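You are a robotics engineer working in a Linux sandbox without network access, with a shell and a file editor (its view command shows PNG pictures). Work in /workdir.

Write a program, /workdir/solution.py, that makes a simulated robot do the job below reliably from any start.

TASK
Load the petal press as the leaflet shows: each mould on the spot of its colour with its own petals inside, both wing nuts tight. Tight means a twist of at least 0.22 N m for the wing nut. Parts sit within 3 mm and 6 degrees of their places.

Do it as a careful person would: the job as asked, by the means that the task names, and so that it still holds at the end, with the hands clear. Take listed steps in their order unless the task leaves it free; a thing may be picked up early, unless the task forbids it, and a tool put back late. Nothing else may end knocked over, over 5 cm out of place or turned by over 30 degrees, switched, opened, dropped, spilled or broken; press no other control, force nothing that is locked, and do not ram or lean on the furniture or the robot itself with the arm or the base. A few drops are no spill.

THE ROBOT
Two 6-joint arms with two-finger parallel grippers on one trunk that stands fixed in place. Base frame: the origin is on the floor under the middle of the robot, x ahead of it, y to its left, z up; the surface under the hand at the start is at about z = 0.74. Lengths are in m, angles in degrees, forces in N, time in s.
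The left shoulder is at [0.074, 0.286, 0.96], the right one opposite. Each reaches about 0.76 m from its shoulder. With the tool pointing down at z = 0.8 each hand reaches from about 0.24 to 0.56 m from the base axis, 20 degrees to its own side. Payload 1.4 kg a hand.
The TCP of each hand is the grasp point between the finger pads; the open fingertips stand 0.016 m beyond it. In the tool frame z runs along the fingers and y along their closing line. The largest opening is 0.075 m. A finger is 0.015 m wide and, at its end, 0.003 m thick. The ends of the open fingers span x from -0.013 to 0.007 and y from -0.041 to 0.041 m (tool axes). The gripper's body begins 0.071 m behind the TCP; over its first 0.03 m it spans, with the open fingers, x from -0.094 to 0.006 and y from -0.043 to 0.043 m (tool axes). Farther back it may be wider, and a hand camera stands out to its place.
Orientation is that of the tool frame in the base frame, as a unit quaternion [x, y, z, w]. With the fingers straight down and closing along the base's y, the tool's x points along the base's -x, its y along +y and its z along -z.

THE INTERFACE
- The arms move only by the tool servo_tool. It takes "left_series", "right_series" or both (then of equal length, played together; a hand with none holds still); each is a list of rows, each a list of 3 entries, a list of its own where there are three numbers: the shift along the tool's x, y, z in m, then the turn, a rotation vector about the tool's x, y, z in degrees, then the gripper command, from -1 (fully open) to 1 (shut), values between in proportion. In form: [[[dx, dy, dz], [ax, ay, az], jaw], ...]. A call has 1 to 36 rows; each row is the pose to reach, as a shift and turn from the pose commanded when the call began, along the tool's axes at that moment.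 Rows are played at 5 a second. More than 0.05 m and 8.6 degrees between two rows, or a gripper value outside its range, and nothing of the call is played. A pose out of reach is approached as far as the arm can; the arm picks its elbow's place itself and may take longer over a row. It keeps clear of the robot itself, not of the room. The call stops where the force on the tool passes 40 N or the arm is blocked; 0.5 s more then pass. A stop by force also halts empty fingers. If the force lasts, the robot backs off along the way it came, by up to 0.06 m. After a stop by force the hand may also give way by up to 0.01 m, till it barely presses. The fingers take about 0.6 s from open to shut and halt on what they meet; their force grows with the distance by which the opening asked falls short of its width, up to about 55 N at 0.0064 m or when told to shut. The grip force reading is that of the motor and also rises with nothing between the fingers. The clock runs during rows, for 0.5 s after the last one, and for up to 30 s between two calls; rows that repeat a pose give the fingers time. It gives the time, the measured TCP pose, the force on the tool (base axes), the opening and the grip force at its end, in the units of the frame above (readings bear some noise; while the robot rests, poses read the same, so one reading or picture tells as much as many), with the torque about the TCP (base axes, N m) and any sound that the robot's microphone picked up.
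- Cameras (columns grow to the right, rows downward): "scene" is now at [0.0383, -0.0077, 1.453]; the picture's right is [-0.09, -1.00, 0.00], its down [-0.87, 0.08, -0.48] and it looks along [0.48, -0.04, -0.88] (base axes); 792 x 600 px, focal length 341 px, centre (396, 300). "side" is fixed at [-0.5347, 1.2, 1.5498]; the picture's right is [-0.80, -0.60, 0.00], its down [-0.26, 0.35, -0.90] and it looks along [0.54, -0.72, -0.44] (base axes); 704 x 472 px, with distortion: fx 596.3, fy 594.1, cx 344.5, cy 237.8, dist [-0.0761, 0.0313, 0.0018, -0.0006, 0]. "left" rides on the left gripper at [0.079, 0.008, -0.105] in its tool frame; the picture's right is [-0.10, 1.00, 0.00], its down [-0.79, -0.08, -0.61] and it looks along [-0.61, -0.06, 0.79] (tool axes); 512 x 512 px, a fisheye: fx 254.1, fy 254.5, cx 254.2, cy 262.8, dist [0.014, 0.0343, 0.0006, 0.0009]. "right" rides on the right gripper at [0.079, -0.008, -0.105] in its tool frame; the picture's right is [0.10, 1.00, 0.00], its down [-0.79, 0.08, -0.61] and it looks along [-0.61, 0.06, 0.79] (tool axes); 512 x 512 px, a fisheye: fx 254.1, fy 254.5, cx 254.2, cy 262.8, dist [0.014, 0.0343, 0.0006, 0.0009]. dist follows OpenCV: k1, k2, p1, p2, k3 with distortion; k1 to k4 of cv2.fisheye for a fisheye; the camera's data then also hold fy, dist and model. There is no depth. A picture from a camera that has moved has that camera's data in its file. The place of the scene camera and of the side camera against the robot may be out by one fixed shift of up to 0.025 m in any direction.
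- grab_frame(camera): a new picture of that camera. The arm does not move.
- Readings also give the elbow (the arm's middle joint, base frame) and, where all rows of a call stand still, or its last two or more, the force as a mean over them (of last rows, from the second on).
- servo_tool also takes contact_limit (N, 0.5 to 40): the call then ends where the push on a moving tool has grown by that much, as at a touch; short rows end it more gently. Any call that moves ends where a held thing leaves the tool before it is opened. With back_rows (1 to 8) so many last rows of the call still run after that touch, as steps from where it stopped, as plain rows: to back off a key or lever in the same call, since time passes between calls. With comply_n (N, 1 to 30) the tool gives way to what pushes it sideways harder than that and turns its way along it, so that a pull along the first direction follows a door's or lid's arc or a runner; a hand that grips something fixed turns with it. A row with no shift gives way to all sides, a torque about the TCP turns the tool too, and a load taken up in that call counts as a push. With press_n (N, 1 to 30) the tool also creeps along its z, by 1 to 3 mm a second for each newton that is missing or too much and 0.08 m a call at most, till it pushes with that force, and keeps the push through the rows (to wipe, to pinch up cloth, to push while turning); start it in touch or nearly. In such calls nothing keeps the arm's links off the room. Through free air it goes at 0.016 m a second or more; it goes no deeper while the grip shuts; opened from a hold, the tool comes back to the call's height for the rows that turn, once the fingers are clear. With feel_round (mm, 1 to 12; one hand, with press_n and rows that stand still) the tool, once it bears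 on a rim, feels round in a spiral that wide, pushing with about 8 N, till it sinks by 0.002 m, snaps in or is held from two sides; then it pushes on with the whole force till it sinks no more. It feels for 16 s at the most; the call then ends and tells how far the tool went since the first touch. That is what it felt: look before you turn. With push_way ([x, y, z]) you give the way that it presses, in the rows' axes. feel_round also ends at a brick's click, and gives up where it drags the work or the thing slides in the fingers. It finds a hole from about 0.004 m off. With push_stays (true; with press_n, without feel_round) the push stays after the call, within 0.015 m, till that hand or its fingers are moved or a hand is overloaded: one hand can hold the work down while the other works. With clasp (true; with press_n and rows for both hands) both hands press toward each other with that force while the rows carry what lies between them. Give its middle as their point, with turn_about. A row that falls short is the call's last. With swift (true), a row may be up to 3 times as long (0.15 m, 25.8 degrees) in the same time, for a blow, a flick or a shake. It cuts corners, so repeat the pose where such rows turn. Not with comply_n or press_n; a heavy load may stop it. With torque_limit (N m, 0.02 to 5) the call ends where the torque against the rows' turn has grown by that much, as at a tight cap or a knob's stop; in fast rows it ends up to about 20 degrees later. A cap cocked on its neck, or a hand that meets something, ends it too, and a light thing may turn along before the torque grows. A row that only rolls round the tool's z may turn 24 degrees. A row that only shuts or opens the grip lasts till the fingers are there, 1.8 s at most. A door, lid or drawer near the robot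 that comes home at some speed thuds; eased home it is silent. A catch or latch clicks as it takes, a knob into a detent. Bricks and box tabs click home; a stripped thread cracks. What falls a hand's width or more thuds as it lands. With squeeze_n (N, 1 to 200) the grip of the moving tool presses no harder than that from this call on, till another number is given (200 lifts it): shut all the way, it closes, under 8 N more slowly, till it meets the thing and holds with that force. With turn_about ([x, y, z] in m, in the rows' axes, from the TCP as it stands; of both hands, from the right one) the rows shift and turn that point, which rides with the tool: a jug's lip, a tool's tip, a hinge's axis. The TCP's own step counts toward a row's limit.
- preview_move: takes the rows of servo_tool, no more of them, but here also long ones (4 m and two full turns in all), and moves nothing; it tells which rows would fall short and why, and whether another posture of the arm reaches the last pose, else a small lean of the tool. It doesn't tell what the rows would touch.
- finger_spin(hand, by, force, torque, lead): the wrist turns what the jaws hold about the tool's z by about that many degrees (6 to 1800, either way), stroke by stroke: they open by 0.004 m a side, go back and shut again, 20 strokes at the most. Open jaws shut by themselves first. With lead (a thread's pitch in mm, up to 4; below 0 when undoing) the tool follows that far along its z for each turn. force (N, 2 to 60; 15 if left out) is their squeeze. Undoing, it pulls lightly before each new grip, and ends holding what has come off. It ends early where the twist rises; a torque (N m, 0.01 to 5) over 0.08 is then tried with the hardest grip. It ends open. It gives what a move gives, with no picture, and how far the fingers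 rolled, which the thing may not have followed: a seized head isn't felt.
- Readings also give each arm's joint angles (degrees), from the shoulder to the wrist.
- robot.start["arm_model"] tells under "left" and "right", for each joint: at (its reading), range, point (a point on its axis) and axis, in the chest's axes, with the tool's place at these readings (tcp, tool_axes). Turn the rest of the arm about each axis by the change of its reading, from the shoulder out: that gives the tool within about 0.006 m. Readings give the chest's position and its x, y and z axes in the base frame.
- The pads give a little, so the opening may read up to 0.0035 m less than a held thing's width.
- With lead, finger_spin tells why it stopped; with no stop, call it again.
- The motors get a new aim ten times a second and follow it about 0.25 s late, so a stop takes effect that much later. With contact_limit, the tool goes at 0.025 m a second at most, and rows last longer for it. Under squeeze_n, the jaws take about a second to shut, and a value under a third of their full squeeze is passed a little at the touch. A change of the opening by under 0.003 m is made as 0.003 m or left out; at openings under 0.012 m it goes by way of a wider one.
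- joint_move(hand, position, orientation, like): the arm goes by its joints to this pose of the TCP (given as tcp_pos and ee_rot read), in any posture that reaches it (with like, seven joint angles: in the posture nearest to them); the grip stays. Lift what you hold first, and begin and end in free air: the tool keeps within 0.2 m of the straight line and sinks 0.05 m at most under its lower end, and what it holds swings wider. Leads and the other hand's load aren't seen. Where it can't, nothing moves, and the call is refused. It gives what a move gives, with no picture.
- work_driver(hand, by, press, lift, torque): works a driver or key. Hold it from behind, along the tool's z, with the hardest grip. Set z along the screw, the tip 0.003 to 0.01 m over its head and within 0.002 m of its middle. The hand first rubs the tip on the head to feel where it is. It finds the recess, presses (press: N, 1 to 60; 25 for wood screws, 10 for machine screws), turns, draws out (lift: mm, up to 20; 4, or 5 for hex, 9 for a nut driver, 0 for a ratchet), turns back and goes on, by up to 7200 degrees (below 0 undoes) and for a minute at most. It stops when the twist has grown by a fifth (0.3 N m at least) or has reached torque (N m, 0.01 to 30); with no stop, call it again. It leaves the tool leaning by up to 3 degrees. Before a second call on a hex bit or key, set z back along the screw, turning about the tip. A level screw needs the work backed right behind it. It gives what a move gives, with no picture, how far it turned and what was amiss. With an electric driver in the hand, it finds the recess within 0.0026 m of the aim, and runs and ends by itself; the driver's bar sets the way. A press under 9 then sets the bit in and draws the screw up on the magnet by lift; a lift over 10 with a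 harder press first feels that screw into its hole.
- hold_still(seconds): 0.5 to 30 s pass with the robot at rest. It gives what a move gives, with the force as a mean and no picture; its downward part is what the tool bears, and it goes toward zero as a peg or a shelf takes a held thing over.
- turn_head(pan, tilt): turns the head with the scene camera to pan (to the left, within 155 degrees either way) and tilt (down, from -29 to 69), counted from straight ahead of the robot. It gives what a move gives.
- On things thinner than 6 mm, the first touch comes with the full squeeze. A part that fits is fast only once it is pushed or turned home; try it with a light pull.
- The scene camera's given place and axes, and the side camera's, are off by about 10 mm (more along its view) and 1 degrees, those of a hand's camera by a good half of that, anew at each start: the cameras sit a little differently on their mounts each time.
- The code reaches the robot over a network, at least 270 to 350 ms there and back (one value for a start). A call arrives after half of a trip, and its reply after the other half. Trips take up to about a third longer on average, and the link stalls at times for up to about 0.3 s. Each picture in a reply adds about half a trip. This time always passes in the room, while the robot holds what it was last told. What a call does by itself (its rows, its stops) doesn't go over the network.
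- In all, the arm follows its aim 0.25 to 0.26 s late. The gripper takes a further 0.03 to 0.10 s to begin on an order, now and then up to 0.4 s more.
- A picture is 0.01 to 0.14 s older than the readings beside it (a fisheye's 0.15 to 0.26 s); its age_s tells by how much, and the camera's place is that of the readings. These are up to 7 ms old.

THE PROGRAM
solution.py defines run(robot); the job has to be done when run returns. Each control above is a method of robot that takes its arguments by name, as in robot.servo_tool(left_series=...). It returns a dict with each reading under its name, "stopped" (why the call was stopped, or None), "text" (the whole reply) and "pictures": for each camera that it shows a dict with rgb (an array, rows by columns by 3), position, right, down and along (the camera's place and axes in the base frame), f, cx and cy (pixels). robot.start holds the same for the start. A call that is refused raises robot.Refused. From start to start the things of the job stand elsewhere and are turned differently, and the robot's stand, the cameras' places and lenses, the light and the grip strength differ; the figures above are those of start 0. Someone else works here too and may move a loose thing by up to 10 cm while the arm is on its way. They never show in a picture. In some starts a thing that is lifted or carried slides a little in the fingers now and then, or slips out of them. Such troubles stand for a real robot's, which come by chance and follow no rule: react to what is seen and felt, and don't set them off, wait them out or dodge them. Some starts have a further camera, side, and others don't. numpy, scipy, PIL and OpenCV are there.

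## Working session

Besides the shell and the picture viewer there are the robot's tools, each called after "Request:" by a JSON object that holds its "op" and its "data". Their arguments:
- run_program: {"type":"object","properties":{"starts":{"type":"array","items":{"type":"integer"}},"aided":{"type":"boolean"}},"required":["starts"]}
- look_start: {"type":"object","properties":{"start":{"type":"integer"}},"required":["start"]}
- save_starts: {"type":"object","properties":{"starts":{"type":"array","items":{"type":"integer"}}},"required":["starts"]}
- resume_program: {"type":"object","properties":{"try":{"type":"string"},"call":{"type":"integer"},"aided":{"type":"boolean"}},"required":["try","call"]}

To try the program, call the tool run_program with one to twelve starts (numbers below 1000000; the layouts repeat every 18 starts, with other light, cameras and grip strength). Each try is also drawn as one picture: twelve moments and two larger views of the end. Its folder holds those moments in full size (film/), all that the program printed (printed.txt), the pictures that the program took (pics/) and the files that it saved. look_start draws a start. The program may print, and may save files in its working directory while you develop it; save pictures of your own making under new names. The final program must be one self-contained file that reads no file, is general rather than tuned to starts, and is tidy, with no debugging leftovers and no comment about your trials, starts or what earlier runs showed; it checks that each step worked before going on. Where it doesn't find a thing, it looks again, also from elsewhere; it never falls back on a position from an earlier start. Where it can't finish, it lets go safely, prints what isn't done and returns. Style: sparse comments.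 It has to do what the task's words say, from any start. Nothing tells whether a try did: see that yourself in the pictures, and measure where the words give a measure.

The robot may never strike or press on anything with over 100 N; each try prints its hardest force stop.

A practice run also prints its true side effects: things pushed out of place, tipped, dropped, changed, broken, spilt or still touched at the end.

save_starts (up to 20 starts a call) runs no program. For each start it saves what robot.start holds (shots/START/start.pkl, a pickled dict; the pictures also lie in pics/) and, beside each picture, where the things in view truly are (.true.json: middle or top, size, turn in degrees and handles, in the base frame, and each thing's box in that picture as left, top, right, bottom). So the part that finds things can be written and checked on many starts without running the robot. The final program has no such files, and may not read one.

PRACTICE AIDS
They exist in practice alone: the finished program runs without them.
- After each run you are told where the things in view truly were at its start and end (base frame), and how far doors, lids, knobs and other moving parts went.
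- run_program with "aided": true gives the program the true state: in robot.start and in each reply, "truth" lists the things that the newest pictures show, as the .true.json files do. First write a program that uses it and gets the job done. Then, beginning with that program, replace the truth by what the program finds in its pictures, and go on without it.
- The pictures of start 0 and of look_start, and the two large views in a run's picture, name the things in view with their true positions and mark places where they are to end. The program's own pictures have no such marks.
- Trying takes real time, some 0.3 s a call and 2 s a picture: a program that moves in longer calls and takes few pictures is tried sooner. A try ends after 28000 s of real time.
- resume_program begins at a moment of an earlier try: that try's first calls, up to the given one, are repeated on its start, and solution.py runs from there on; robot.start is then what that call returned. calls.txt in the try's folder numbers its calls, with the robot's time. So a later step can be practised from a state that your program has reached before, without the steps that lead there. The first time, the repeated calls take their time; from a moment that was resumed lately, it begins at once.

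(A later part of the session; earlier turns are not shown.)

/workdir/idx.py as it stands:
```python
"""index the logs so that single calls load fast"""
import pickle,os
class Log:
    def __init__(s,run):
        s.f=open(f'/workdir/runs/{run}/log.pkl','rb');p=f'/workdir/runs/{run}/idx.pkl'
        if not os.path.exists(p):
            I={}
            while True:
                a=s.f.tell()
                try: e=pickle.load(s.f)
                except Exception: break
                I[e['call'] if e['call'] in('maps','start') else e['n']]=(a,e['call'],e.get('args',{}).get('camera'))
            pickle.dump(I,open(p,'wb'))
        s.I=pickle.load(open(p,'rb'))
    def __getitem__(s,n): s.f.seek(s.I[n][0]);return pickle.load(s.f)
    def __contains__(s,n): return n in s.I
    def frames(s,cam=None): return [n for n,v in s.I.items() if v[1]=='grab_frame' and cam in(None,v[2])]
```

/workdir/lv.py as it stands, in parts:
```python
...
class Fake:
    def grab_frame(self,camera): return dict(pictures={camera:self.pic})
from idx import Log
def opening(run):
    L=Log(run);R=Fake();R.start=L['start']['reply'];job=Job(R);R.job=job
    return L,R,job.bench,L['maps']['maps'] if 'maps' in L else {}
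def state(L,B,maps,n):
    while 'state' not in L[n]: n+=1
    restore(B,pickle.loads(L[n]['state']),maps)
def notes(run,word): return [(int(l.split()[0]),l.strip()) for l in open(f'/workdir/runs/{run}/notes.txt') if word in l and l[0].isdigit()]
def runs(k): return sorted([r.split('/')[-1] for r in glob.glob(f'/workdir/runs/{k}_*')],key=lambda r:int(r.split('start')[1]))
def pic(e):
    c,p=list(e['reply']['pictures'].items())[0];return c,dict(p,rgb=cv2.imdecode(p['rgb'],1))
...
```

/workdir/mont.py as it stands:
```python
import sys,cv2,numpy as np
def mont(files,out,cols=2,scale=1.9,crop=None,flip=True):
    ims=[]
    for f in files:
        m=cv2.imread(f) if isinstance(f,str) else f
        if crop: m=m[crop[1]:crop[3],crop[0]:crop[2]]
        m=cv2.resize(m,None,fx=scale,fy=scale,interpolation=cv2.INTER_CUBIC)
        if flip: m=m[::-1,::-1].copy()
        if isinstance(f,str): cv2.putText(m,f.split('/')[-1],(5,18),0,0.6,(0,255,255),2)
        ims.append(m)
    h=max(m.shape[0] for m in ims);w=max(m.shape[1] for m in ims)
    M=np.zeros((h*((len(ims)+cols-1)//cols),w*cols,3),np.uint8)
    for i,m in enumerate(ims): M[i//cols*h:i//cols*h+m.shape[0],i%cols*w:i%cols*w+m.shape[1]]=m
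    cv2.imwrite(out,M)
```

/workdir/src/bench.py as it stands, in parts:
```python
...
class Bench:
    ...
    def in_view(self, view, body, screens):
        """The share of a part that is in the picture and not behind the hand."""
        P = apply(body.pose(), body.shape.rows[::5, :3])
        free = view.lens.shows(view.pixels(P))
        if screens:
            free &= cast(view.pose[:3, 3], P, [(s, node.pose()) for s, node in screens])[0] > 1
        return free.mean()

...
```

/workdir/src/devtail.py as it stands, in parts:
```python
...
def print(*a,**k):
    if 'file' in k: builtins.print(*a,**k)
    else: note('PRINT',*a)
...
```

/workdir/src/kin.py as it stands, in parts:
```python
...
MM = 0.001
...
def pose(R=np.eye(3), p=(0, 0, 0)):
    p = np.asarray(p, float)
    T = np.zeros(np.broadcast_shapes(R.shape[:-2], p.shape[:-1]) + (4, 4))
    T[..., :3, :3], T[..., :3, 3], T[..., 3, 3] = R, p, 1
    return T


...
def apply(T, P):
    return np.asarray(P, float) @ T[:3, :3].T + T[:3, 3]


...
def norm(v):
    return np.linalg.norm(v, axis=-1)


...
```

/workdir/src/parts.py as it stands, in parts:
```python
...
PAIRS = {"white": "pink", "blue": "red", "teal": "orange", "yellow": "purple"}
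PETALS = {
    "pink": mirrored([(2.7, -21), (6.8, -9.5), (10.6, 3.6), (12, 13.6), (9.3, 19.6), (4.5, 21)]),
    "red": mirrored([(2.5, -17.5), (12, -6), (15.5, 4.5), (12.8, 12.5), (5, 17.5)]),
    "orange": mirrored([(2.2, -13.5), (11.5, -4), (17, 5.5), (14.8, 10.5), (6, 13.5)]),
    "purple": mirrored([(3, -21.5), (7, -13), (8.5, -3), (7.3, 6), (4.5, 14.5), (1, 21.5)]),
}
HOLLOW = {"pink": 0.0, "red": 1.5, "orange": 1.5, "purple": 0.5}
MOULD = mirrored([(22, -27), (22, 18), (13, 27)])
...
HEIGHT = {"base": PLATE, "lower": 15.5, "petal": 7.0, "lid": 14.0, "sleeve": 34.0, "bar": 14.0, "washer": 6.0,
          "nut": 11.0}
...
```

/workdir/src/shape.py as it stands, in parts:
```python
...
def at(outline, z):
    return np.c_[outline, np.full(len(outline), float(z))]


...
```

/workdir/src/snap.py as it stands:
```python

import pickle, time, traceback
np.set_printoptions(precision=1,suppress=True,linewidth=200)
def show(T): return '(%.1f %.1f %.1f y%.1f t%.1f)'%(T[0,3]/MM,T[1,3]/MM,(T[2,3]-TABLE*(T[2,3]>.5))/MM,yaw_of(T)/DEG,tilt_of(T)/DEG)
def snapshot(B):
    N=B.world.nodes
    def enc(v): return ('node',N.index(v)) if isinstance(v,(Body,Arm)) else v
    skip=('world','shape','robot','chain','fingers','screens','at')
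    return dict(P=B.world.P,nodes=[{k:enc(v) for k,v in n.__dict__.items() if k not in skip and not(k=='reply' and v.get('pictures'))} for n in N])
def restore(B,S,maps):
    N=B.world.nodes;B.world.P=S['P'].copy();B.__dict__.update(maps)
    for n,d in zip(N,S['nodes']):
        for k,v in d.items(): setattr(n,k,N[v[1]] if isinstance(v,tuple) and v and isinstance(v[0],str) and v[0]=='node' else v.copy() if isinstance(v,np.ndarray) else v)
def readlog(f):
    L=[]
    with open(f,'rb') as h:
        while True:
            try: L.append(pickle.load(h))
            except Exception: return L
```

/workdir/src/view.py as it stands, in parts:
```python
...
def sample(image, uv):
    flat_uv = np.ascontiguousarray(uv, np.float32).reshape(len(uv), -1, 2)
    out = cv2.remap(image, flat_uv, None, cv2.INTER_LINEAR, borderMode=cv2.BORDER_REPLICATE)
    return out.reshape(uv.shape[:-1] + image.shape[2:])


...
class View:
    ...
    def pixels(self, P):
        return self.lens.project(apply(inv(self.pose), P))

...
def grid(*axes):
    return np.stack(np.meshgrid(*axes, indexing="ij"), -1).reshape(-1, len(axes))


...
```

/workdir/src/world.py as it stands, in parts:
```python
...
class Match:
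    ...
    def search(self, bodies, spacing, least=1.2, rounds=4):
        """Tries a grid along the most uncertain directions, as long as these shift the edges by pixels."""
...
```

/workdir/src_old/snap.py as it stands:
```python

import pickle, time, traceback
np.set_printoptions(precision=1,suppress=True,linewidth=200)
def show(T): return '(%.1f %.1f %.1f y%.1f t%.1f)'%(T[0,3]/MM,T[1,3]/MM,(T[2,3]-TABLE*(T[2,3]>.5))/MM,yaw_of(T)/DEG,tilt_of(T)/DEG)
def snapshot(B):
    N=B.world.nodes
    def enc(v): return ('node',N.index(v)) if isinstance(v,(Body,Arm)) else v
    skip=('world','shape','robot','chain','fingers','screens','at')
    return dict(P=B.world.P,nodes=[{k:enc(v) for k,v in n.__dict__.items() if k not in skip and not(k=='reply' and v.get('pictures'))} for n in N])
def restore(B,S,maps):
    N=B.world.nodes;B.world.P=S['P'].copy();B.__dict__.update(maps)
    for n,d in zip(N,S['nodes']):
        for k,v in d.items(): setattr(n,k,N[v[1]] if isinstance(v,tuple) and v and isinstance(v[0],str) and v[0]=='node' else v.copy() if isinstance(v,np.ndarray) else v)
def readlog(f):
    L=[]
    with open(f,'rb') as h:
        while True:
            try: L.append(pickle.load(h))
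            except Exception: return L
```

View /workdir/a.png

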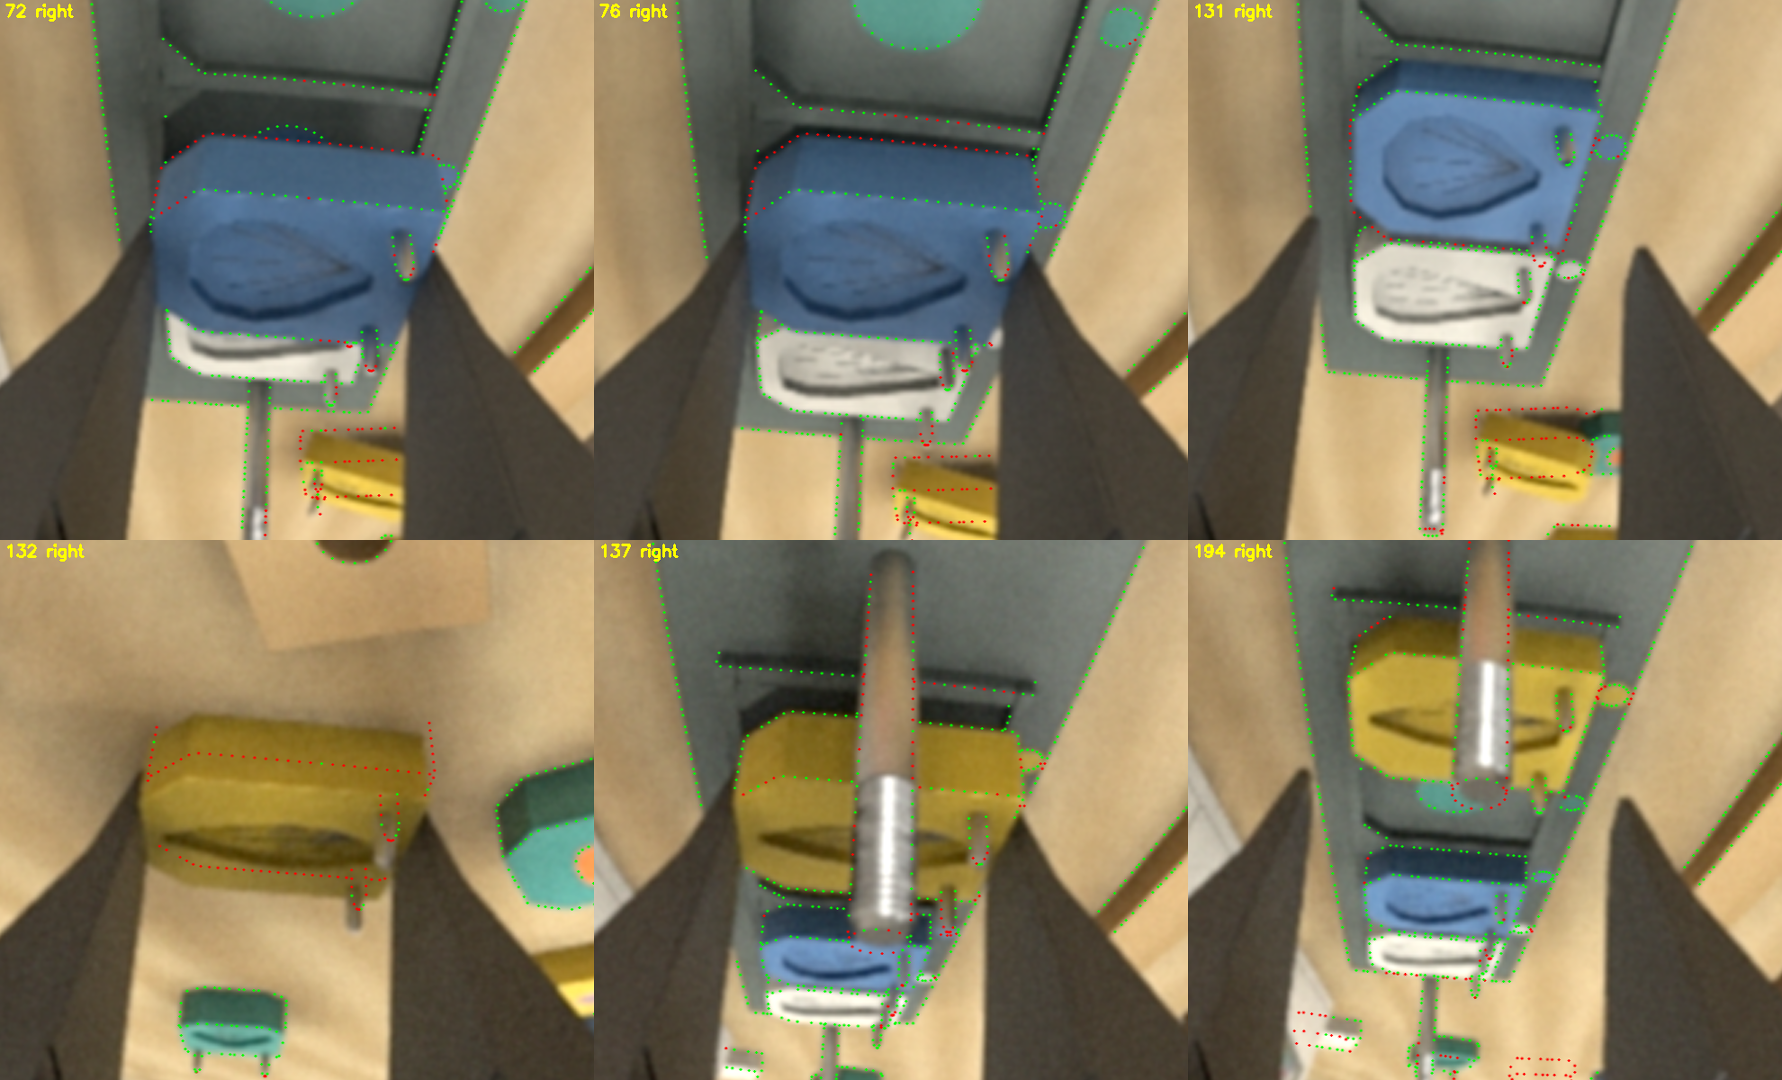

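```bash
cd /workdir && cat > an29.py <<'E'
from lv import *
import re
kind=sys.argv[1];ims=[];cases=[]
for r in runs('009'):
    L,R,B,maps=opening(r);cur=None;cnt={}
    for n,l in notes(r,''):
        if ' PLAN ' in l: g=re.search(r'PLAN (.*) (left|right) (\S+) \S+ \S+ (\w+)',l);cur=g[1] if g[4]=='True' else None
        if ' down ' in l and cur and kind in cur:
            cnt[cur]=cnt.get(cur,0)+1
            if cnt[cur]>1: continue
            k=n+1
            while L.I[k][1]!='grab_frame': k+=1
            cases.append((r,k,cur))
            state(L,B,maps,k);b=[b for b in B.parts if b.name==cur][0];c,p=pic(L[k]);v=View(p);v.pose=B.arms[c=='right'].camera.pose()
            u=v.pixels(apply(b.pose(),b.shape.middle)).astype(int);h=int(sys.argv[2])
            m=cv2.resize((255*np.clip(v.image[u[1]-h:u[1]+h,u[0]-h:u[0]+h,::-1]/255,0,1)**.75).astype('uint8')[::-1,::-1],(230,230),interpolation=cv2.INTER_CUBIC)
            cv2.putText(m,'%s %d'%(r[9:],k),(5,18),0,0.55,(0,0,255),2);ims.append(m)
pickle.dump(cases,open(f'cases_{kind}.pkl','wb'));mont(ims,'a.png',7,1,flip=False)
E
python an29.py petal 48
```

```text
(no output)
```

View /workdir/a.png

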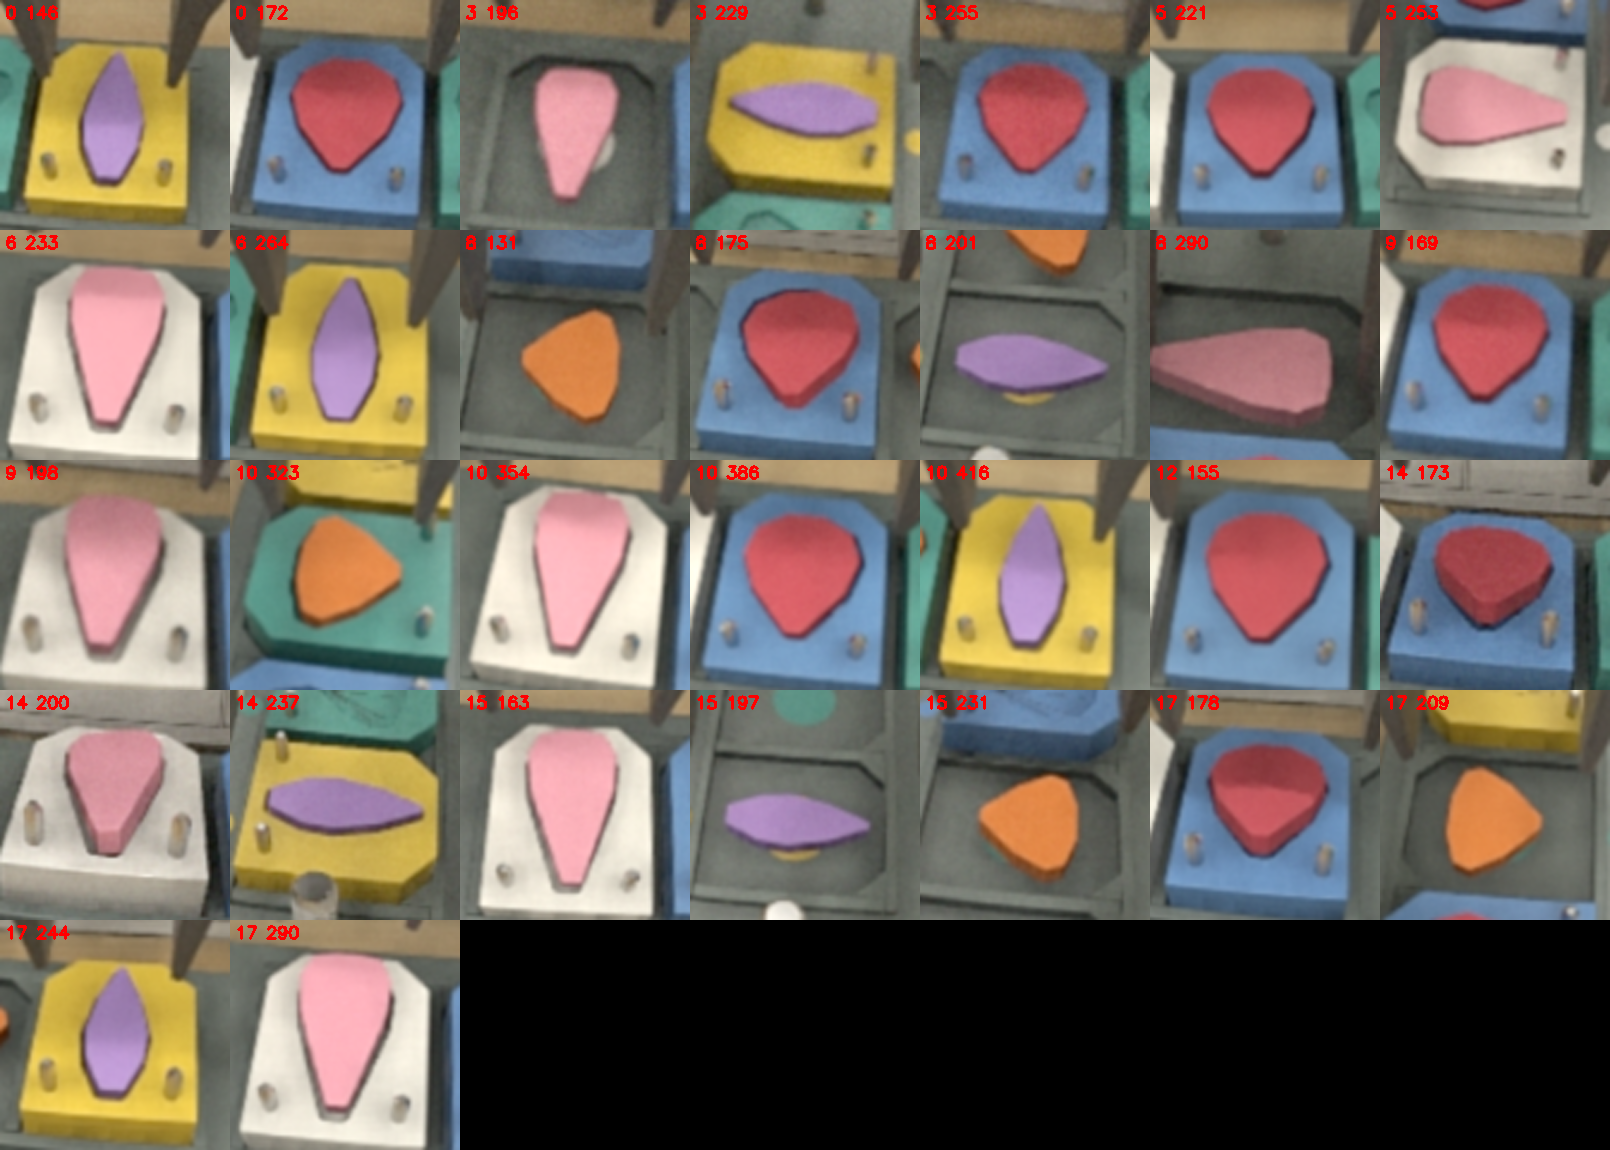

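```bash
cd /workdir && cat > an30.py <<'E'
from lv import *
from multiprocessing import Pool
S=7;G=grid(np.arange(30,-30,-1/S),np.arange(-25,25,1/S))[:,::-1];shape=(60*S,50*S)
def one(r):
    L,R,B,maps=opening(r);acc={}
    for k in [k for k in L.frames() if k<420 and L.I[k][2]!='scene']:
        state(L,B,maps,k+1);a=B.arms[L.I[k][2]=='right'];v=None
        for i,b in enumerate(B.lowers+B.petals):
            if not b.known or b.support<.85 or b.seen<40 or a.holding is b: continue
            if i<4 and (B.petals[i].parent is not None or B.lids[i].parent is not None): continue
            if i>=4 and b.parent is not None: continue
            if v is None: v=View(pic(L[k])[1]);v.pose=a.camera.pose()
            d=v.pose[:3,3]-b.pose()[:3,3]
            if norm(d)>.22 or d[2]/norm(d)<.7 or B.in_view(v,b,a.screens)<.95: continue
            m=sample(v.image,v.pixels(apply(b.pose(),at(G,HEIGHT[b.kind])*MM)).reshape(*shape,2))
            acc.setdefault(i,[]).append(m)
    return {i:(np.sum(m,0),len(m)) for i,m in acc.items()}
A=Pool(4).map(one,runs('009'));ims=[];raw=[]
for i in range(8):
    n=sum(a[i][1] for a in A if i in a);m=sum(a[i][0] for a in A if i in a)/n;raw.append(m);m=np.ascontiguousarray(np.clip(m,0,255).astype('uint8')[...,::-1])
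    c=list(PAIRS.values())[i%4];o=PETALS[c]+(0,HOLLOW[c]*(i<4))
    cv2.polylines(m,[(np.c_[o[:,0]+25,30-o[:,1]]*S*16).astype(int)],True,(0,255,0),1,cv2.LINE_AA,4)
    if i<4: cv2.polylines(m,[(np.c_[MOULD[:,0]+25,30-MOULD[:,1]]*S*16).astype(int)],True,(0,255,0),1,cv2.LINE_AA,4)
    cv2.putText(m,str(n),(5,15),0,.5,(0,0,255),1);ims.append(m)
pickle.dump(raw,open('raw.pkl','wb'));mont(ims,'a.png',4,1,flip=False)
E
nproc; time python an30.py
```

```text
2
real	0m23.170s
user	0m38.343s
sys	0m4.933s
```

View /workdir/a.png

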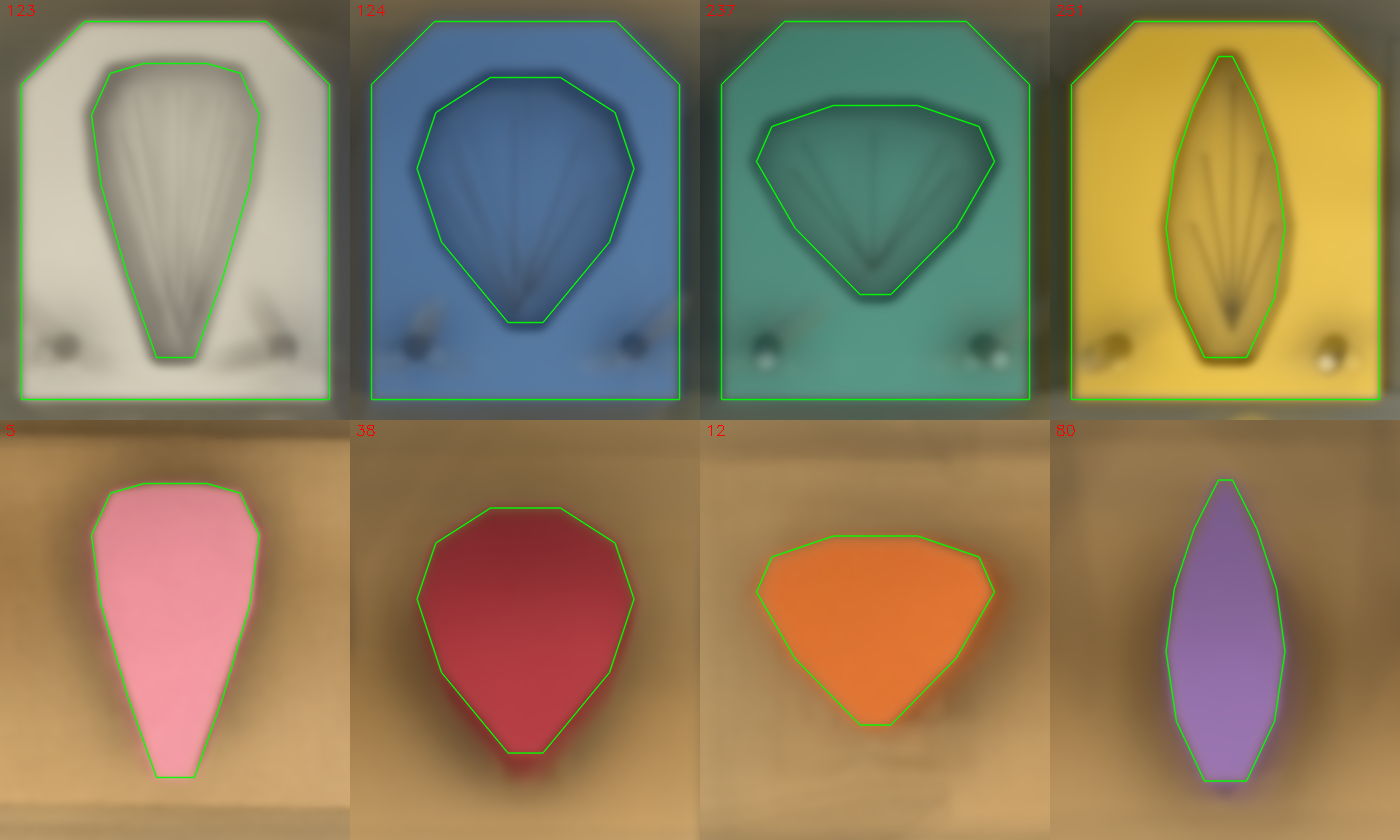

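```bash
cd /workdir && for a in "17 246 291" "10 323 355" "15 127 164" "9 169 199"; do set -- $a; echo s$1; grep -E "PECK|took|held|width|pick |RESULT" runs/009_start$1/notes.txt | awk -v a=$2 -v b=$3 '$1>a && $1<b' | sed 's/ petals//; s/  */ /g' | cut -c1-130; done;  python lv.py 009_start17 252 258 261 265 290 o c=190,170,350,330 s=3 k=5 f=a1.png; python lv.py 009_start10 329 335 338 342 354 o c=190,170,350,330 s=3 k=5 f=a2.png; python -c "
from mont import *
mont([cv2.imread('a1.png'),cv2.imread('a2.png')],'a.png',1,0.75,flip=False)"
```

```text
s17
251 t580 pick pink off [2.6 2.1 1.8] [-0.3 0.4 0.1] support 0.61
254 t585 pick pink off [1.1 0.8 0.6] [ 0. -0.2 -0.2] support 0.6
255 t589 width 23.4 24.0 4.9
256 t589 took pink [18.9 0.5 15.2] 0.42
259 t598 held pink [ 1.3 -5.5 13.7] 0.69 [20.3 0.3 16.7]
263 t606 PECK pink 0 -2.53 [-1.3 -1.6 6. ] [ 0.5 -0. 0.2] aim [0. 0.] 0.65 [20.5 0.2 15.1]
267 t614 PECK pink 1 -3.34 [-0.1 -1.3 6.8] [3.7 0. 1.3] aim [-0. 0.] 0.59 [21.4 0.3 14.2]
271 t623 PECK pink 2 -6.69 [ 0.9 -2.1 10.2] [-0.2 -0.2 -0.1] aim [ 0. -0.] 0.68 [21.4 0.2 14.4]
275 t631 PECK pink 3 -5.4 [ 1.1 -2.8 8.9] [-0.7 -0.2 -0.9] aim [0. 0.] 0.61 [21.3 0.3 14.5]
279 t639 PECK pink 4 -4.99 [ 1.5 -2. 8.5] [-1.1 -0.5 -0.6] aim [-0. -0.] 0.58 [21. 0.4 14.5]
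283 t647 PECK pink 5 -4.38 [ 2.2 -0.7 7.9] [-1.6 -0.6 0.2] aim [ 0. -0.] 0.66 [20.4 0.4 14.9]
287 t655 PECK pink 6 -4.92 [-1.1 -0.7 8.4] [-1.2 -0.1 0.2] aim [-0. 0.] 0.39 [20.7 0.4 14.7]
290 t661 RESULT pink True False [-1.2 -1.1 8.1] [-0.7 -0.3 -0.6] support 0.65
s10
328 t774 pick pink off [ 0.2 -0.3 2.7] [0. 0.4 0.2] support 0.62
331 t779 pick pink off [0.4 0.1 1.4] [-0.2 0. 0.1] support 0.56
334 t784 pick pink off [-0.3 -0.6 -0.1] [ 0.1 -0.1 0.1] support 0.57
335 t788 width 22.9 24.0 8.7
336 t788 took pink [13.5 0.8 17.7] 0.7
339 t796 held pink [ 3. -2. 13.8] 0.76 [13.5 0.8 18.1]
343 t804 PECK pink 0 -0.85 [ 1.7 -2.1 4.3] [-1.3 -0.3 -0.9] aim [0. 0.] 0.73 [13.9 1. 16.8]
347 t812 PECK pink 1 -1.17 [-0.1 2.8 4.7] [-0.3 0.1 0.3] aim [-0. 0.] 0.6 [14.2 1. 16.8]
351 t820 PECK pink 2 -0.14 [-0.3 0.2 3.6] [0.1 0.2 0.2] aim [ 0. -0.] 0.85 [14.6 1. 15.9]
354 t826 RESULT pink True False [-0.3 -0.1 4.8] [ 0.5 -0. -0.8] support 0.83
s15
133 t296 pick pink off [ 0.2 -0.3 2.3] [-0. 0.2 -0.2] support 0.7
136 t302 pick pink off [ 1.9 -0.3 1.5] [ 0.1 0.3 -0.1] support 0.73
139 t307 pick pink off [ 0.1 -0.2 -0.8] [-0. 0.1 0.1] support 0.71
140 t311 width 23.4 24.0 4.5
141 t311 took pink [12.5 0. 16.9] 0.08
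144 t320 held pink [ 1.2 -1.1 16.8] 0.66 [15. -1.4 20.6]
148 t329 PECK pink 0 -0.24 [0.5 0.2 3.7] [3.9 0.1 0.1] aim [0. 0.] 0.58 [15.9 -1.6 19.1]
152 t337 PECK pink 1 -1.68 [-2.7 0. 5.2] [0.6 0.4 0.5] aim [-0. 0.] 0.55 [15.5 -1.5 19. ]
156 t345 PECK pink 2 -1.62 [-0.8 1.4 5.1] [ 0.1 0.4 -0.4] aim [ 0. -0.] 0.67 [15.6 -1.5 18.9]
160 t353 PECK pink 3 -1.33 [0.7 0.8 4.8] [ 0.6 0.3 -0.4] aim [0. 0.] 0.75 [15.7 -1.6 18.4]
163 t359 RESULT pink True False [ 0.8 -0.1 4.8] [0.5 0.4 2. ] support 0.66
s9
174 t436 pick pink off [-0.3 -0.7 0.2] [ 0.2 -0.2 0.2] support 0.62
175 t440 width 23.2 24.0 6.6
176 t440 took pink [16. -0.1 15.4] 0.52
179 t449 held pink [ 0.3 -0.9 13.4] 0.27 [16.2 -0. 15.6]
183 t458 PECK pink 0 -3.05 [-1.4 1.2 6.5] [0.1 0.6 0.1] aim [0. 0.] 0.78 [17.1 0.1 13.2]
187 t466 PECK pink 1 -1.39 [-0.7 -0.4 4.9] [0.1 0.5 0.2] aim [-0. 0.] 0.65 [17. 0.1 13.1]
191 t474 PECK pink 2 -1.9 [ 1.2 -0.5 5.4] [-0.2 0. -0.3] aim [ 0. -0.] 0.81 [17.3 0. 12.6]
195 t482 PECK pink 3 -1.88 [-0. 0.8 5.4] [0.1 0.4 0.1] aim [0. 0.] 0.63 [17.3 0.1 12.5]
198 t488 RESULT pink True False [-0.3 0.3 5.5] [0.7 0.5 0.1] support 0.64
```

View /workdir/a.png

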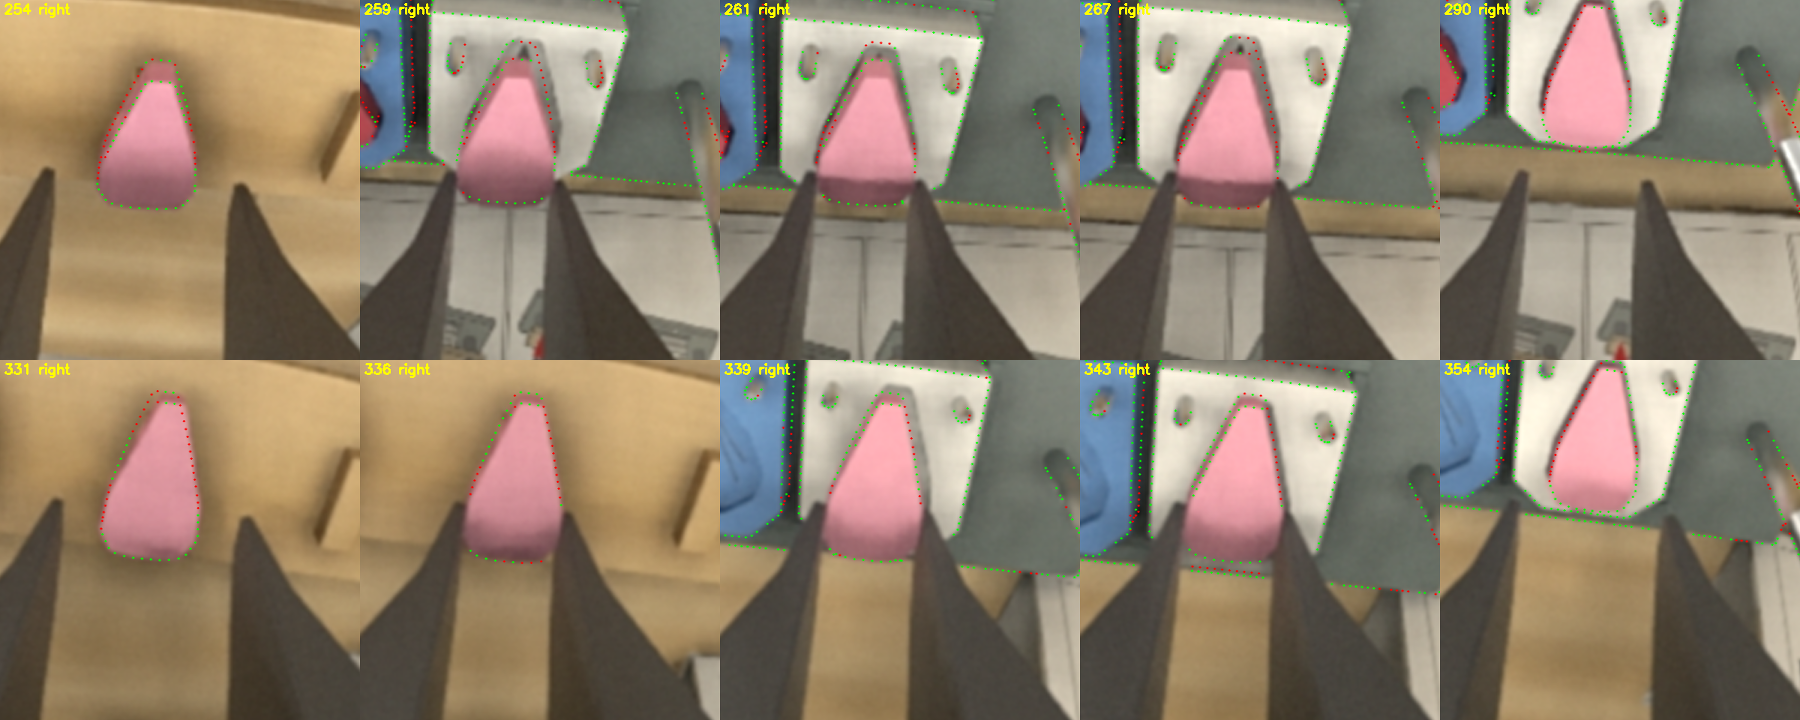

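```bash
cd /workdir && python -c "
from lv import *
L,R,B,maps=opening('009_start10')
for t in L[343]['reply']['truth']: print(t)
print([ (t['name']) for t in L['start']['reply']['truth']])
" | cut -c1-330
```

```text
{'name': 'petal press base', 'centre': [0.474, -0.161, 0.782], 'size': [0.29, 0.085, 0.084], 'yaw': -87.0, 'tilt': 0, 'foot_top_z': [0.74, 0.824]}
{'name': 'white lower mould', 'centre': [0.471, -0.087, 0.769], 'size': [0.044, 0.054, 0.027], 'yaw': -87.0, 'tilt': 0, 'foot_top_z': [0.756, 0.783]}
{'name': 'cosmos petal stack', 'centre': [0.469, -0.089, 0.775], 'size': [0.024, 0.042, 0.007], 'yaw': -87.0, 'tilt': 2, 'foot_top_z': [0.771, 0.78]}
{'name': 'white mould lid', 'centre': [0.658, 0.404, 0.747], 'size': [0.044, 0.054, 0.014], 'yaw': -96.0, 'tilt': 0, 'foot_top_z': [0.74, 0.754]}
{'name': 'blue lower mould', 'centre': [0.473, -0.136, 0.769], 'size': [0.044, 0.054, 0.027], 'yaw': -87.0, 'tilt': 0, 'foot_top_z': [0.756, 0.783]}
{'name': 'rose petal stack', 'centre': [0.49, -0.514, 0.759], 'size': [0.031, 0.035, 0.007], 'yaw': -93.0, 'tilt': 0, 'foot_top_z': [0.756, 0.763]}
{'name': 'blue mould lid', 'centre': [0.597, 0.41, 0.747], 'size': [0.044, 0.054, 0.014], 'yaw': -96.0, 'tilt': 0, 'foot_top_z': [0.74, 0.754]}
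{'name': 'teal lower mould', 'centre': [0.475, -0.186, 0.769], 'size': [0.044, 0.054, 0.027], 'yaw': -87.0, 'tilt': 0, 'foot_top_z': [0.756, 0.783]}
{'name': 'poppy petal stack', 'centre': [0.476, -0.187, 0.771], 'size': [0.034, 0.027, 0.007], 'yaw': -86.0, 'tilt': 0, 'foot_top_z': [0.768, 0.775]}
{'name': 'teal mould lid', 'centre': [0.363, 0.04, 0.747], 'size': [0.044, 0.054, 0.014], 'yaw': -80.0, 'tilt': 0, 'foot_top_z': [0.74, 0.754]}
{'name': 'yellow lower mould', 'centre': [0.478, -0.235, 0.769], 'size': [0.044, 0.054, 0.027], 'yaw': -87.0, 'tilt': 0, 'foot_top_z': [0.756, 0.783]}
{'name': 'lily petal stack', 'centre': [0.491, -0.462, 0.759], 'size': [0.017, 0.043, 0.007], 'yaw': -93.0, 'tilt': 0, 'foot_top_z': [0.756, 0.763]}
{'name': 'yellow mould lid', 'centre': [0.335, 0.202, 0.747], 'size': [0.044, 0.054, 0.014], 'yaw': 90.0, 'tilt': 0, 'foot_top_z': [0.74, 0.754]}
{'name': 'clamp bar', 'centre': [0.348, -0.144, 0.747], 'size': [0.284, 0.032, 0.014], 'yaw': -95.0, 'tilt': 0, 'foot_top_z': [0.74, 0.754]}
{'name': 'stop sleeve', 'centre': [0.388, -0.511, 0.757], 'size': [0.018, 0.018, 0.034], 'yaw': 95.0, 'tilt': 0, 'foot_top_z': [0.74, 0.774]}
{'name': 'thick washer', 'centre': [0.409, -0.555, 0.743], 'size': [0.024, 0.024, 0.006], 'yaw': -166.0, 'tilt': 0, 'foot_top_z': [0.74, 0.746]}
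['petal press base', 'white lower mould', 'cosmos petal stack', 'white mould lid', 'blue lower mould', 'rose petal stack', 'blue mould lid', 'teal lower mould', 'poppy petal stack', 'teal mould lid', 'yellow lower mould', 'lily petal stack', 'yellow mould lid', 'clamp bar', 'stop sleeve', 'thick washer']
```

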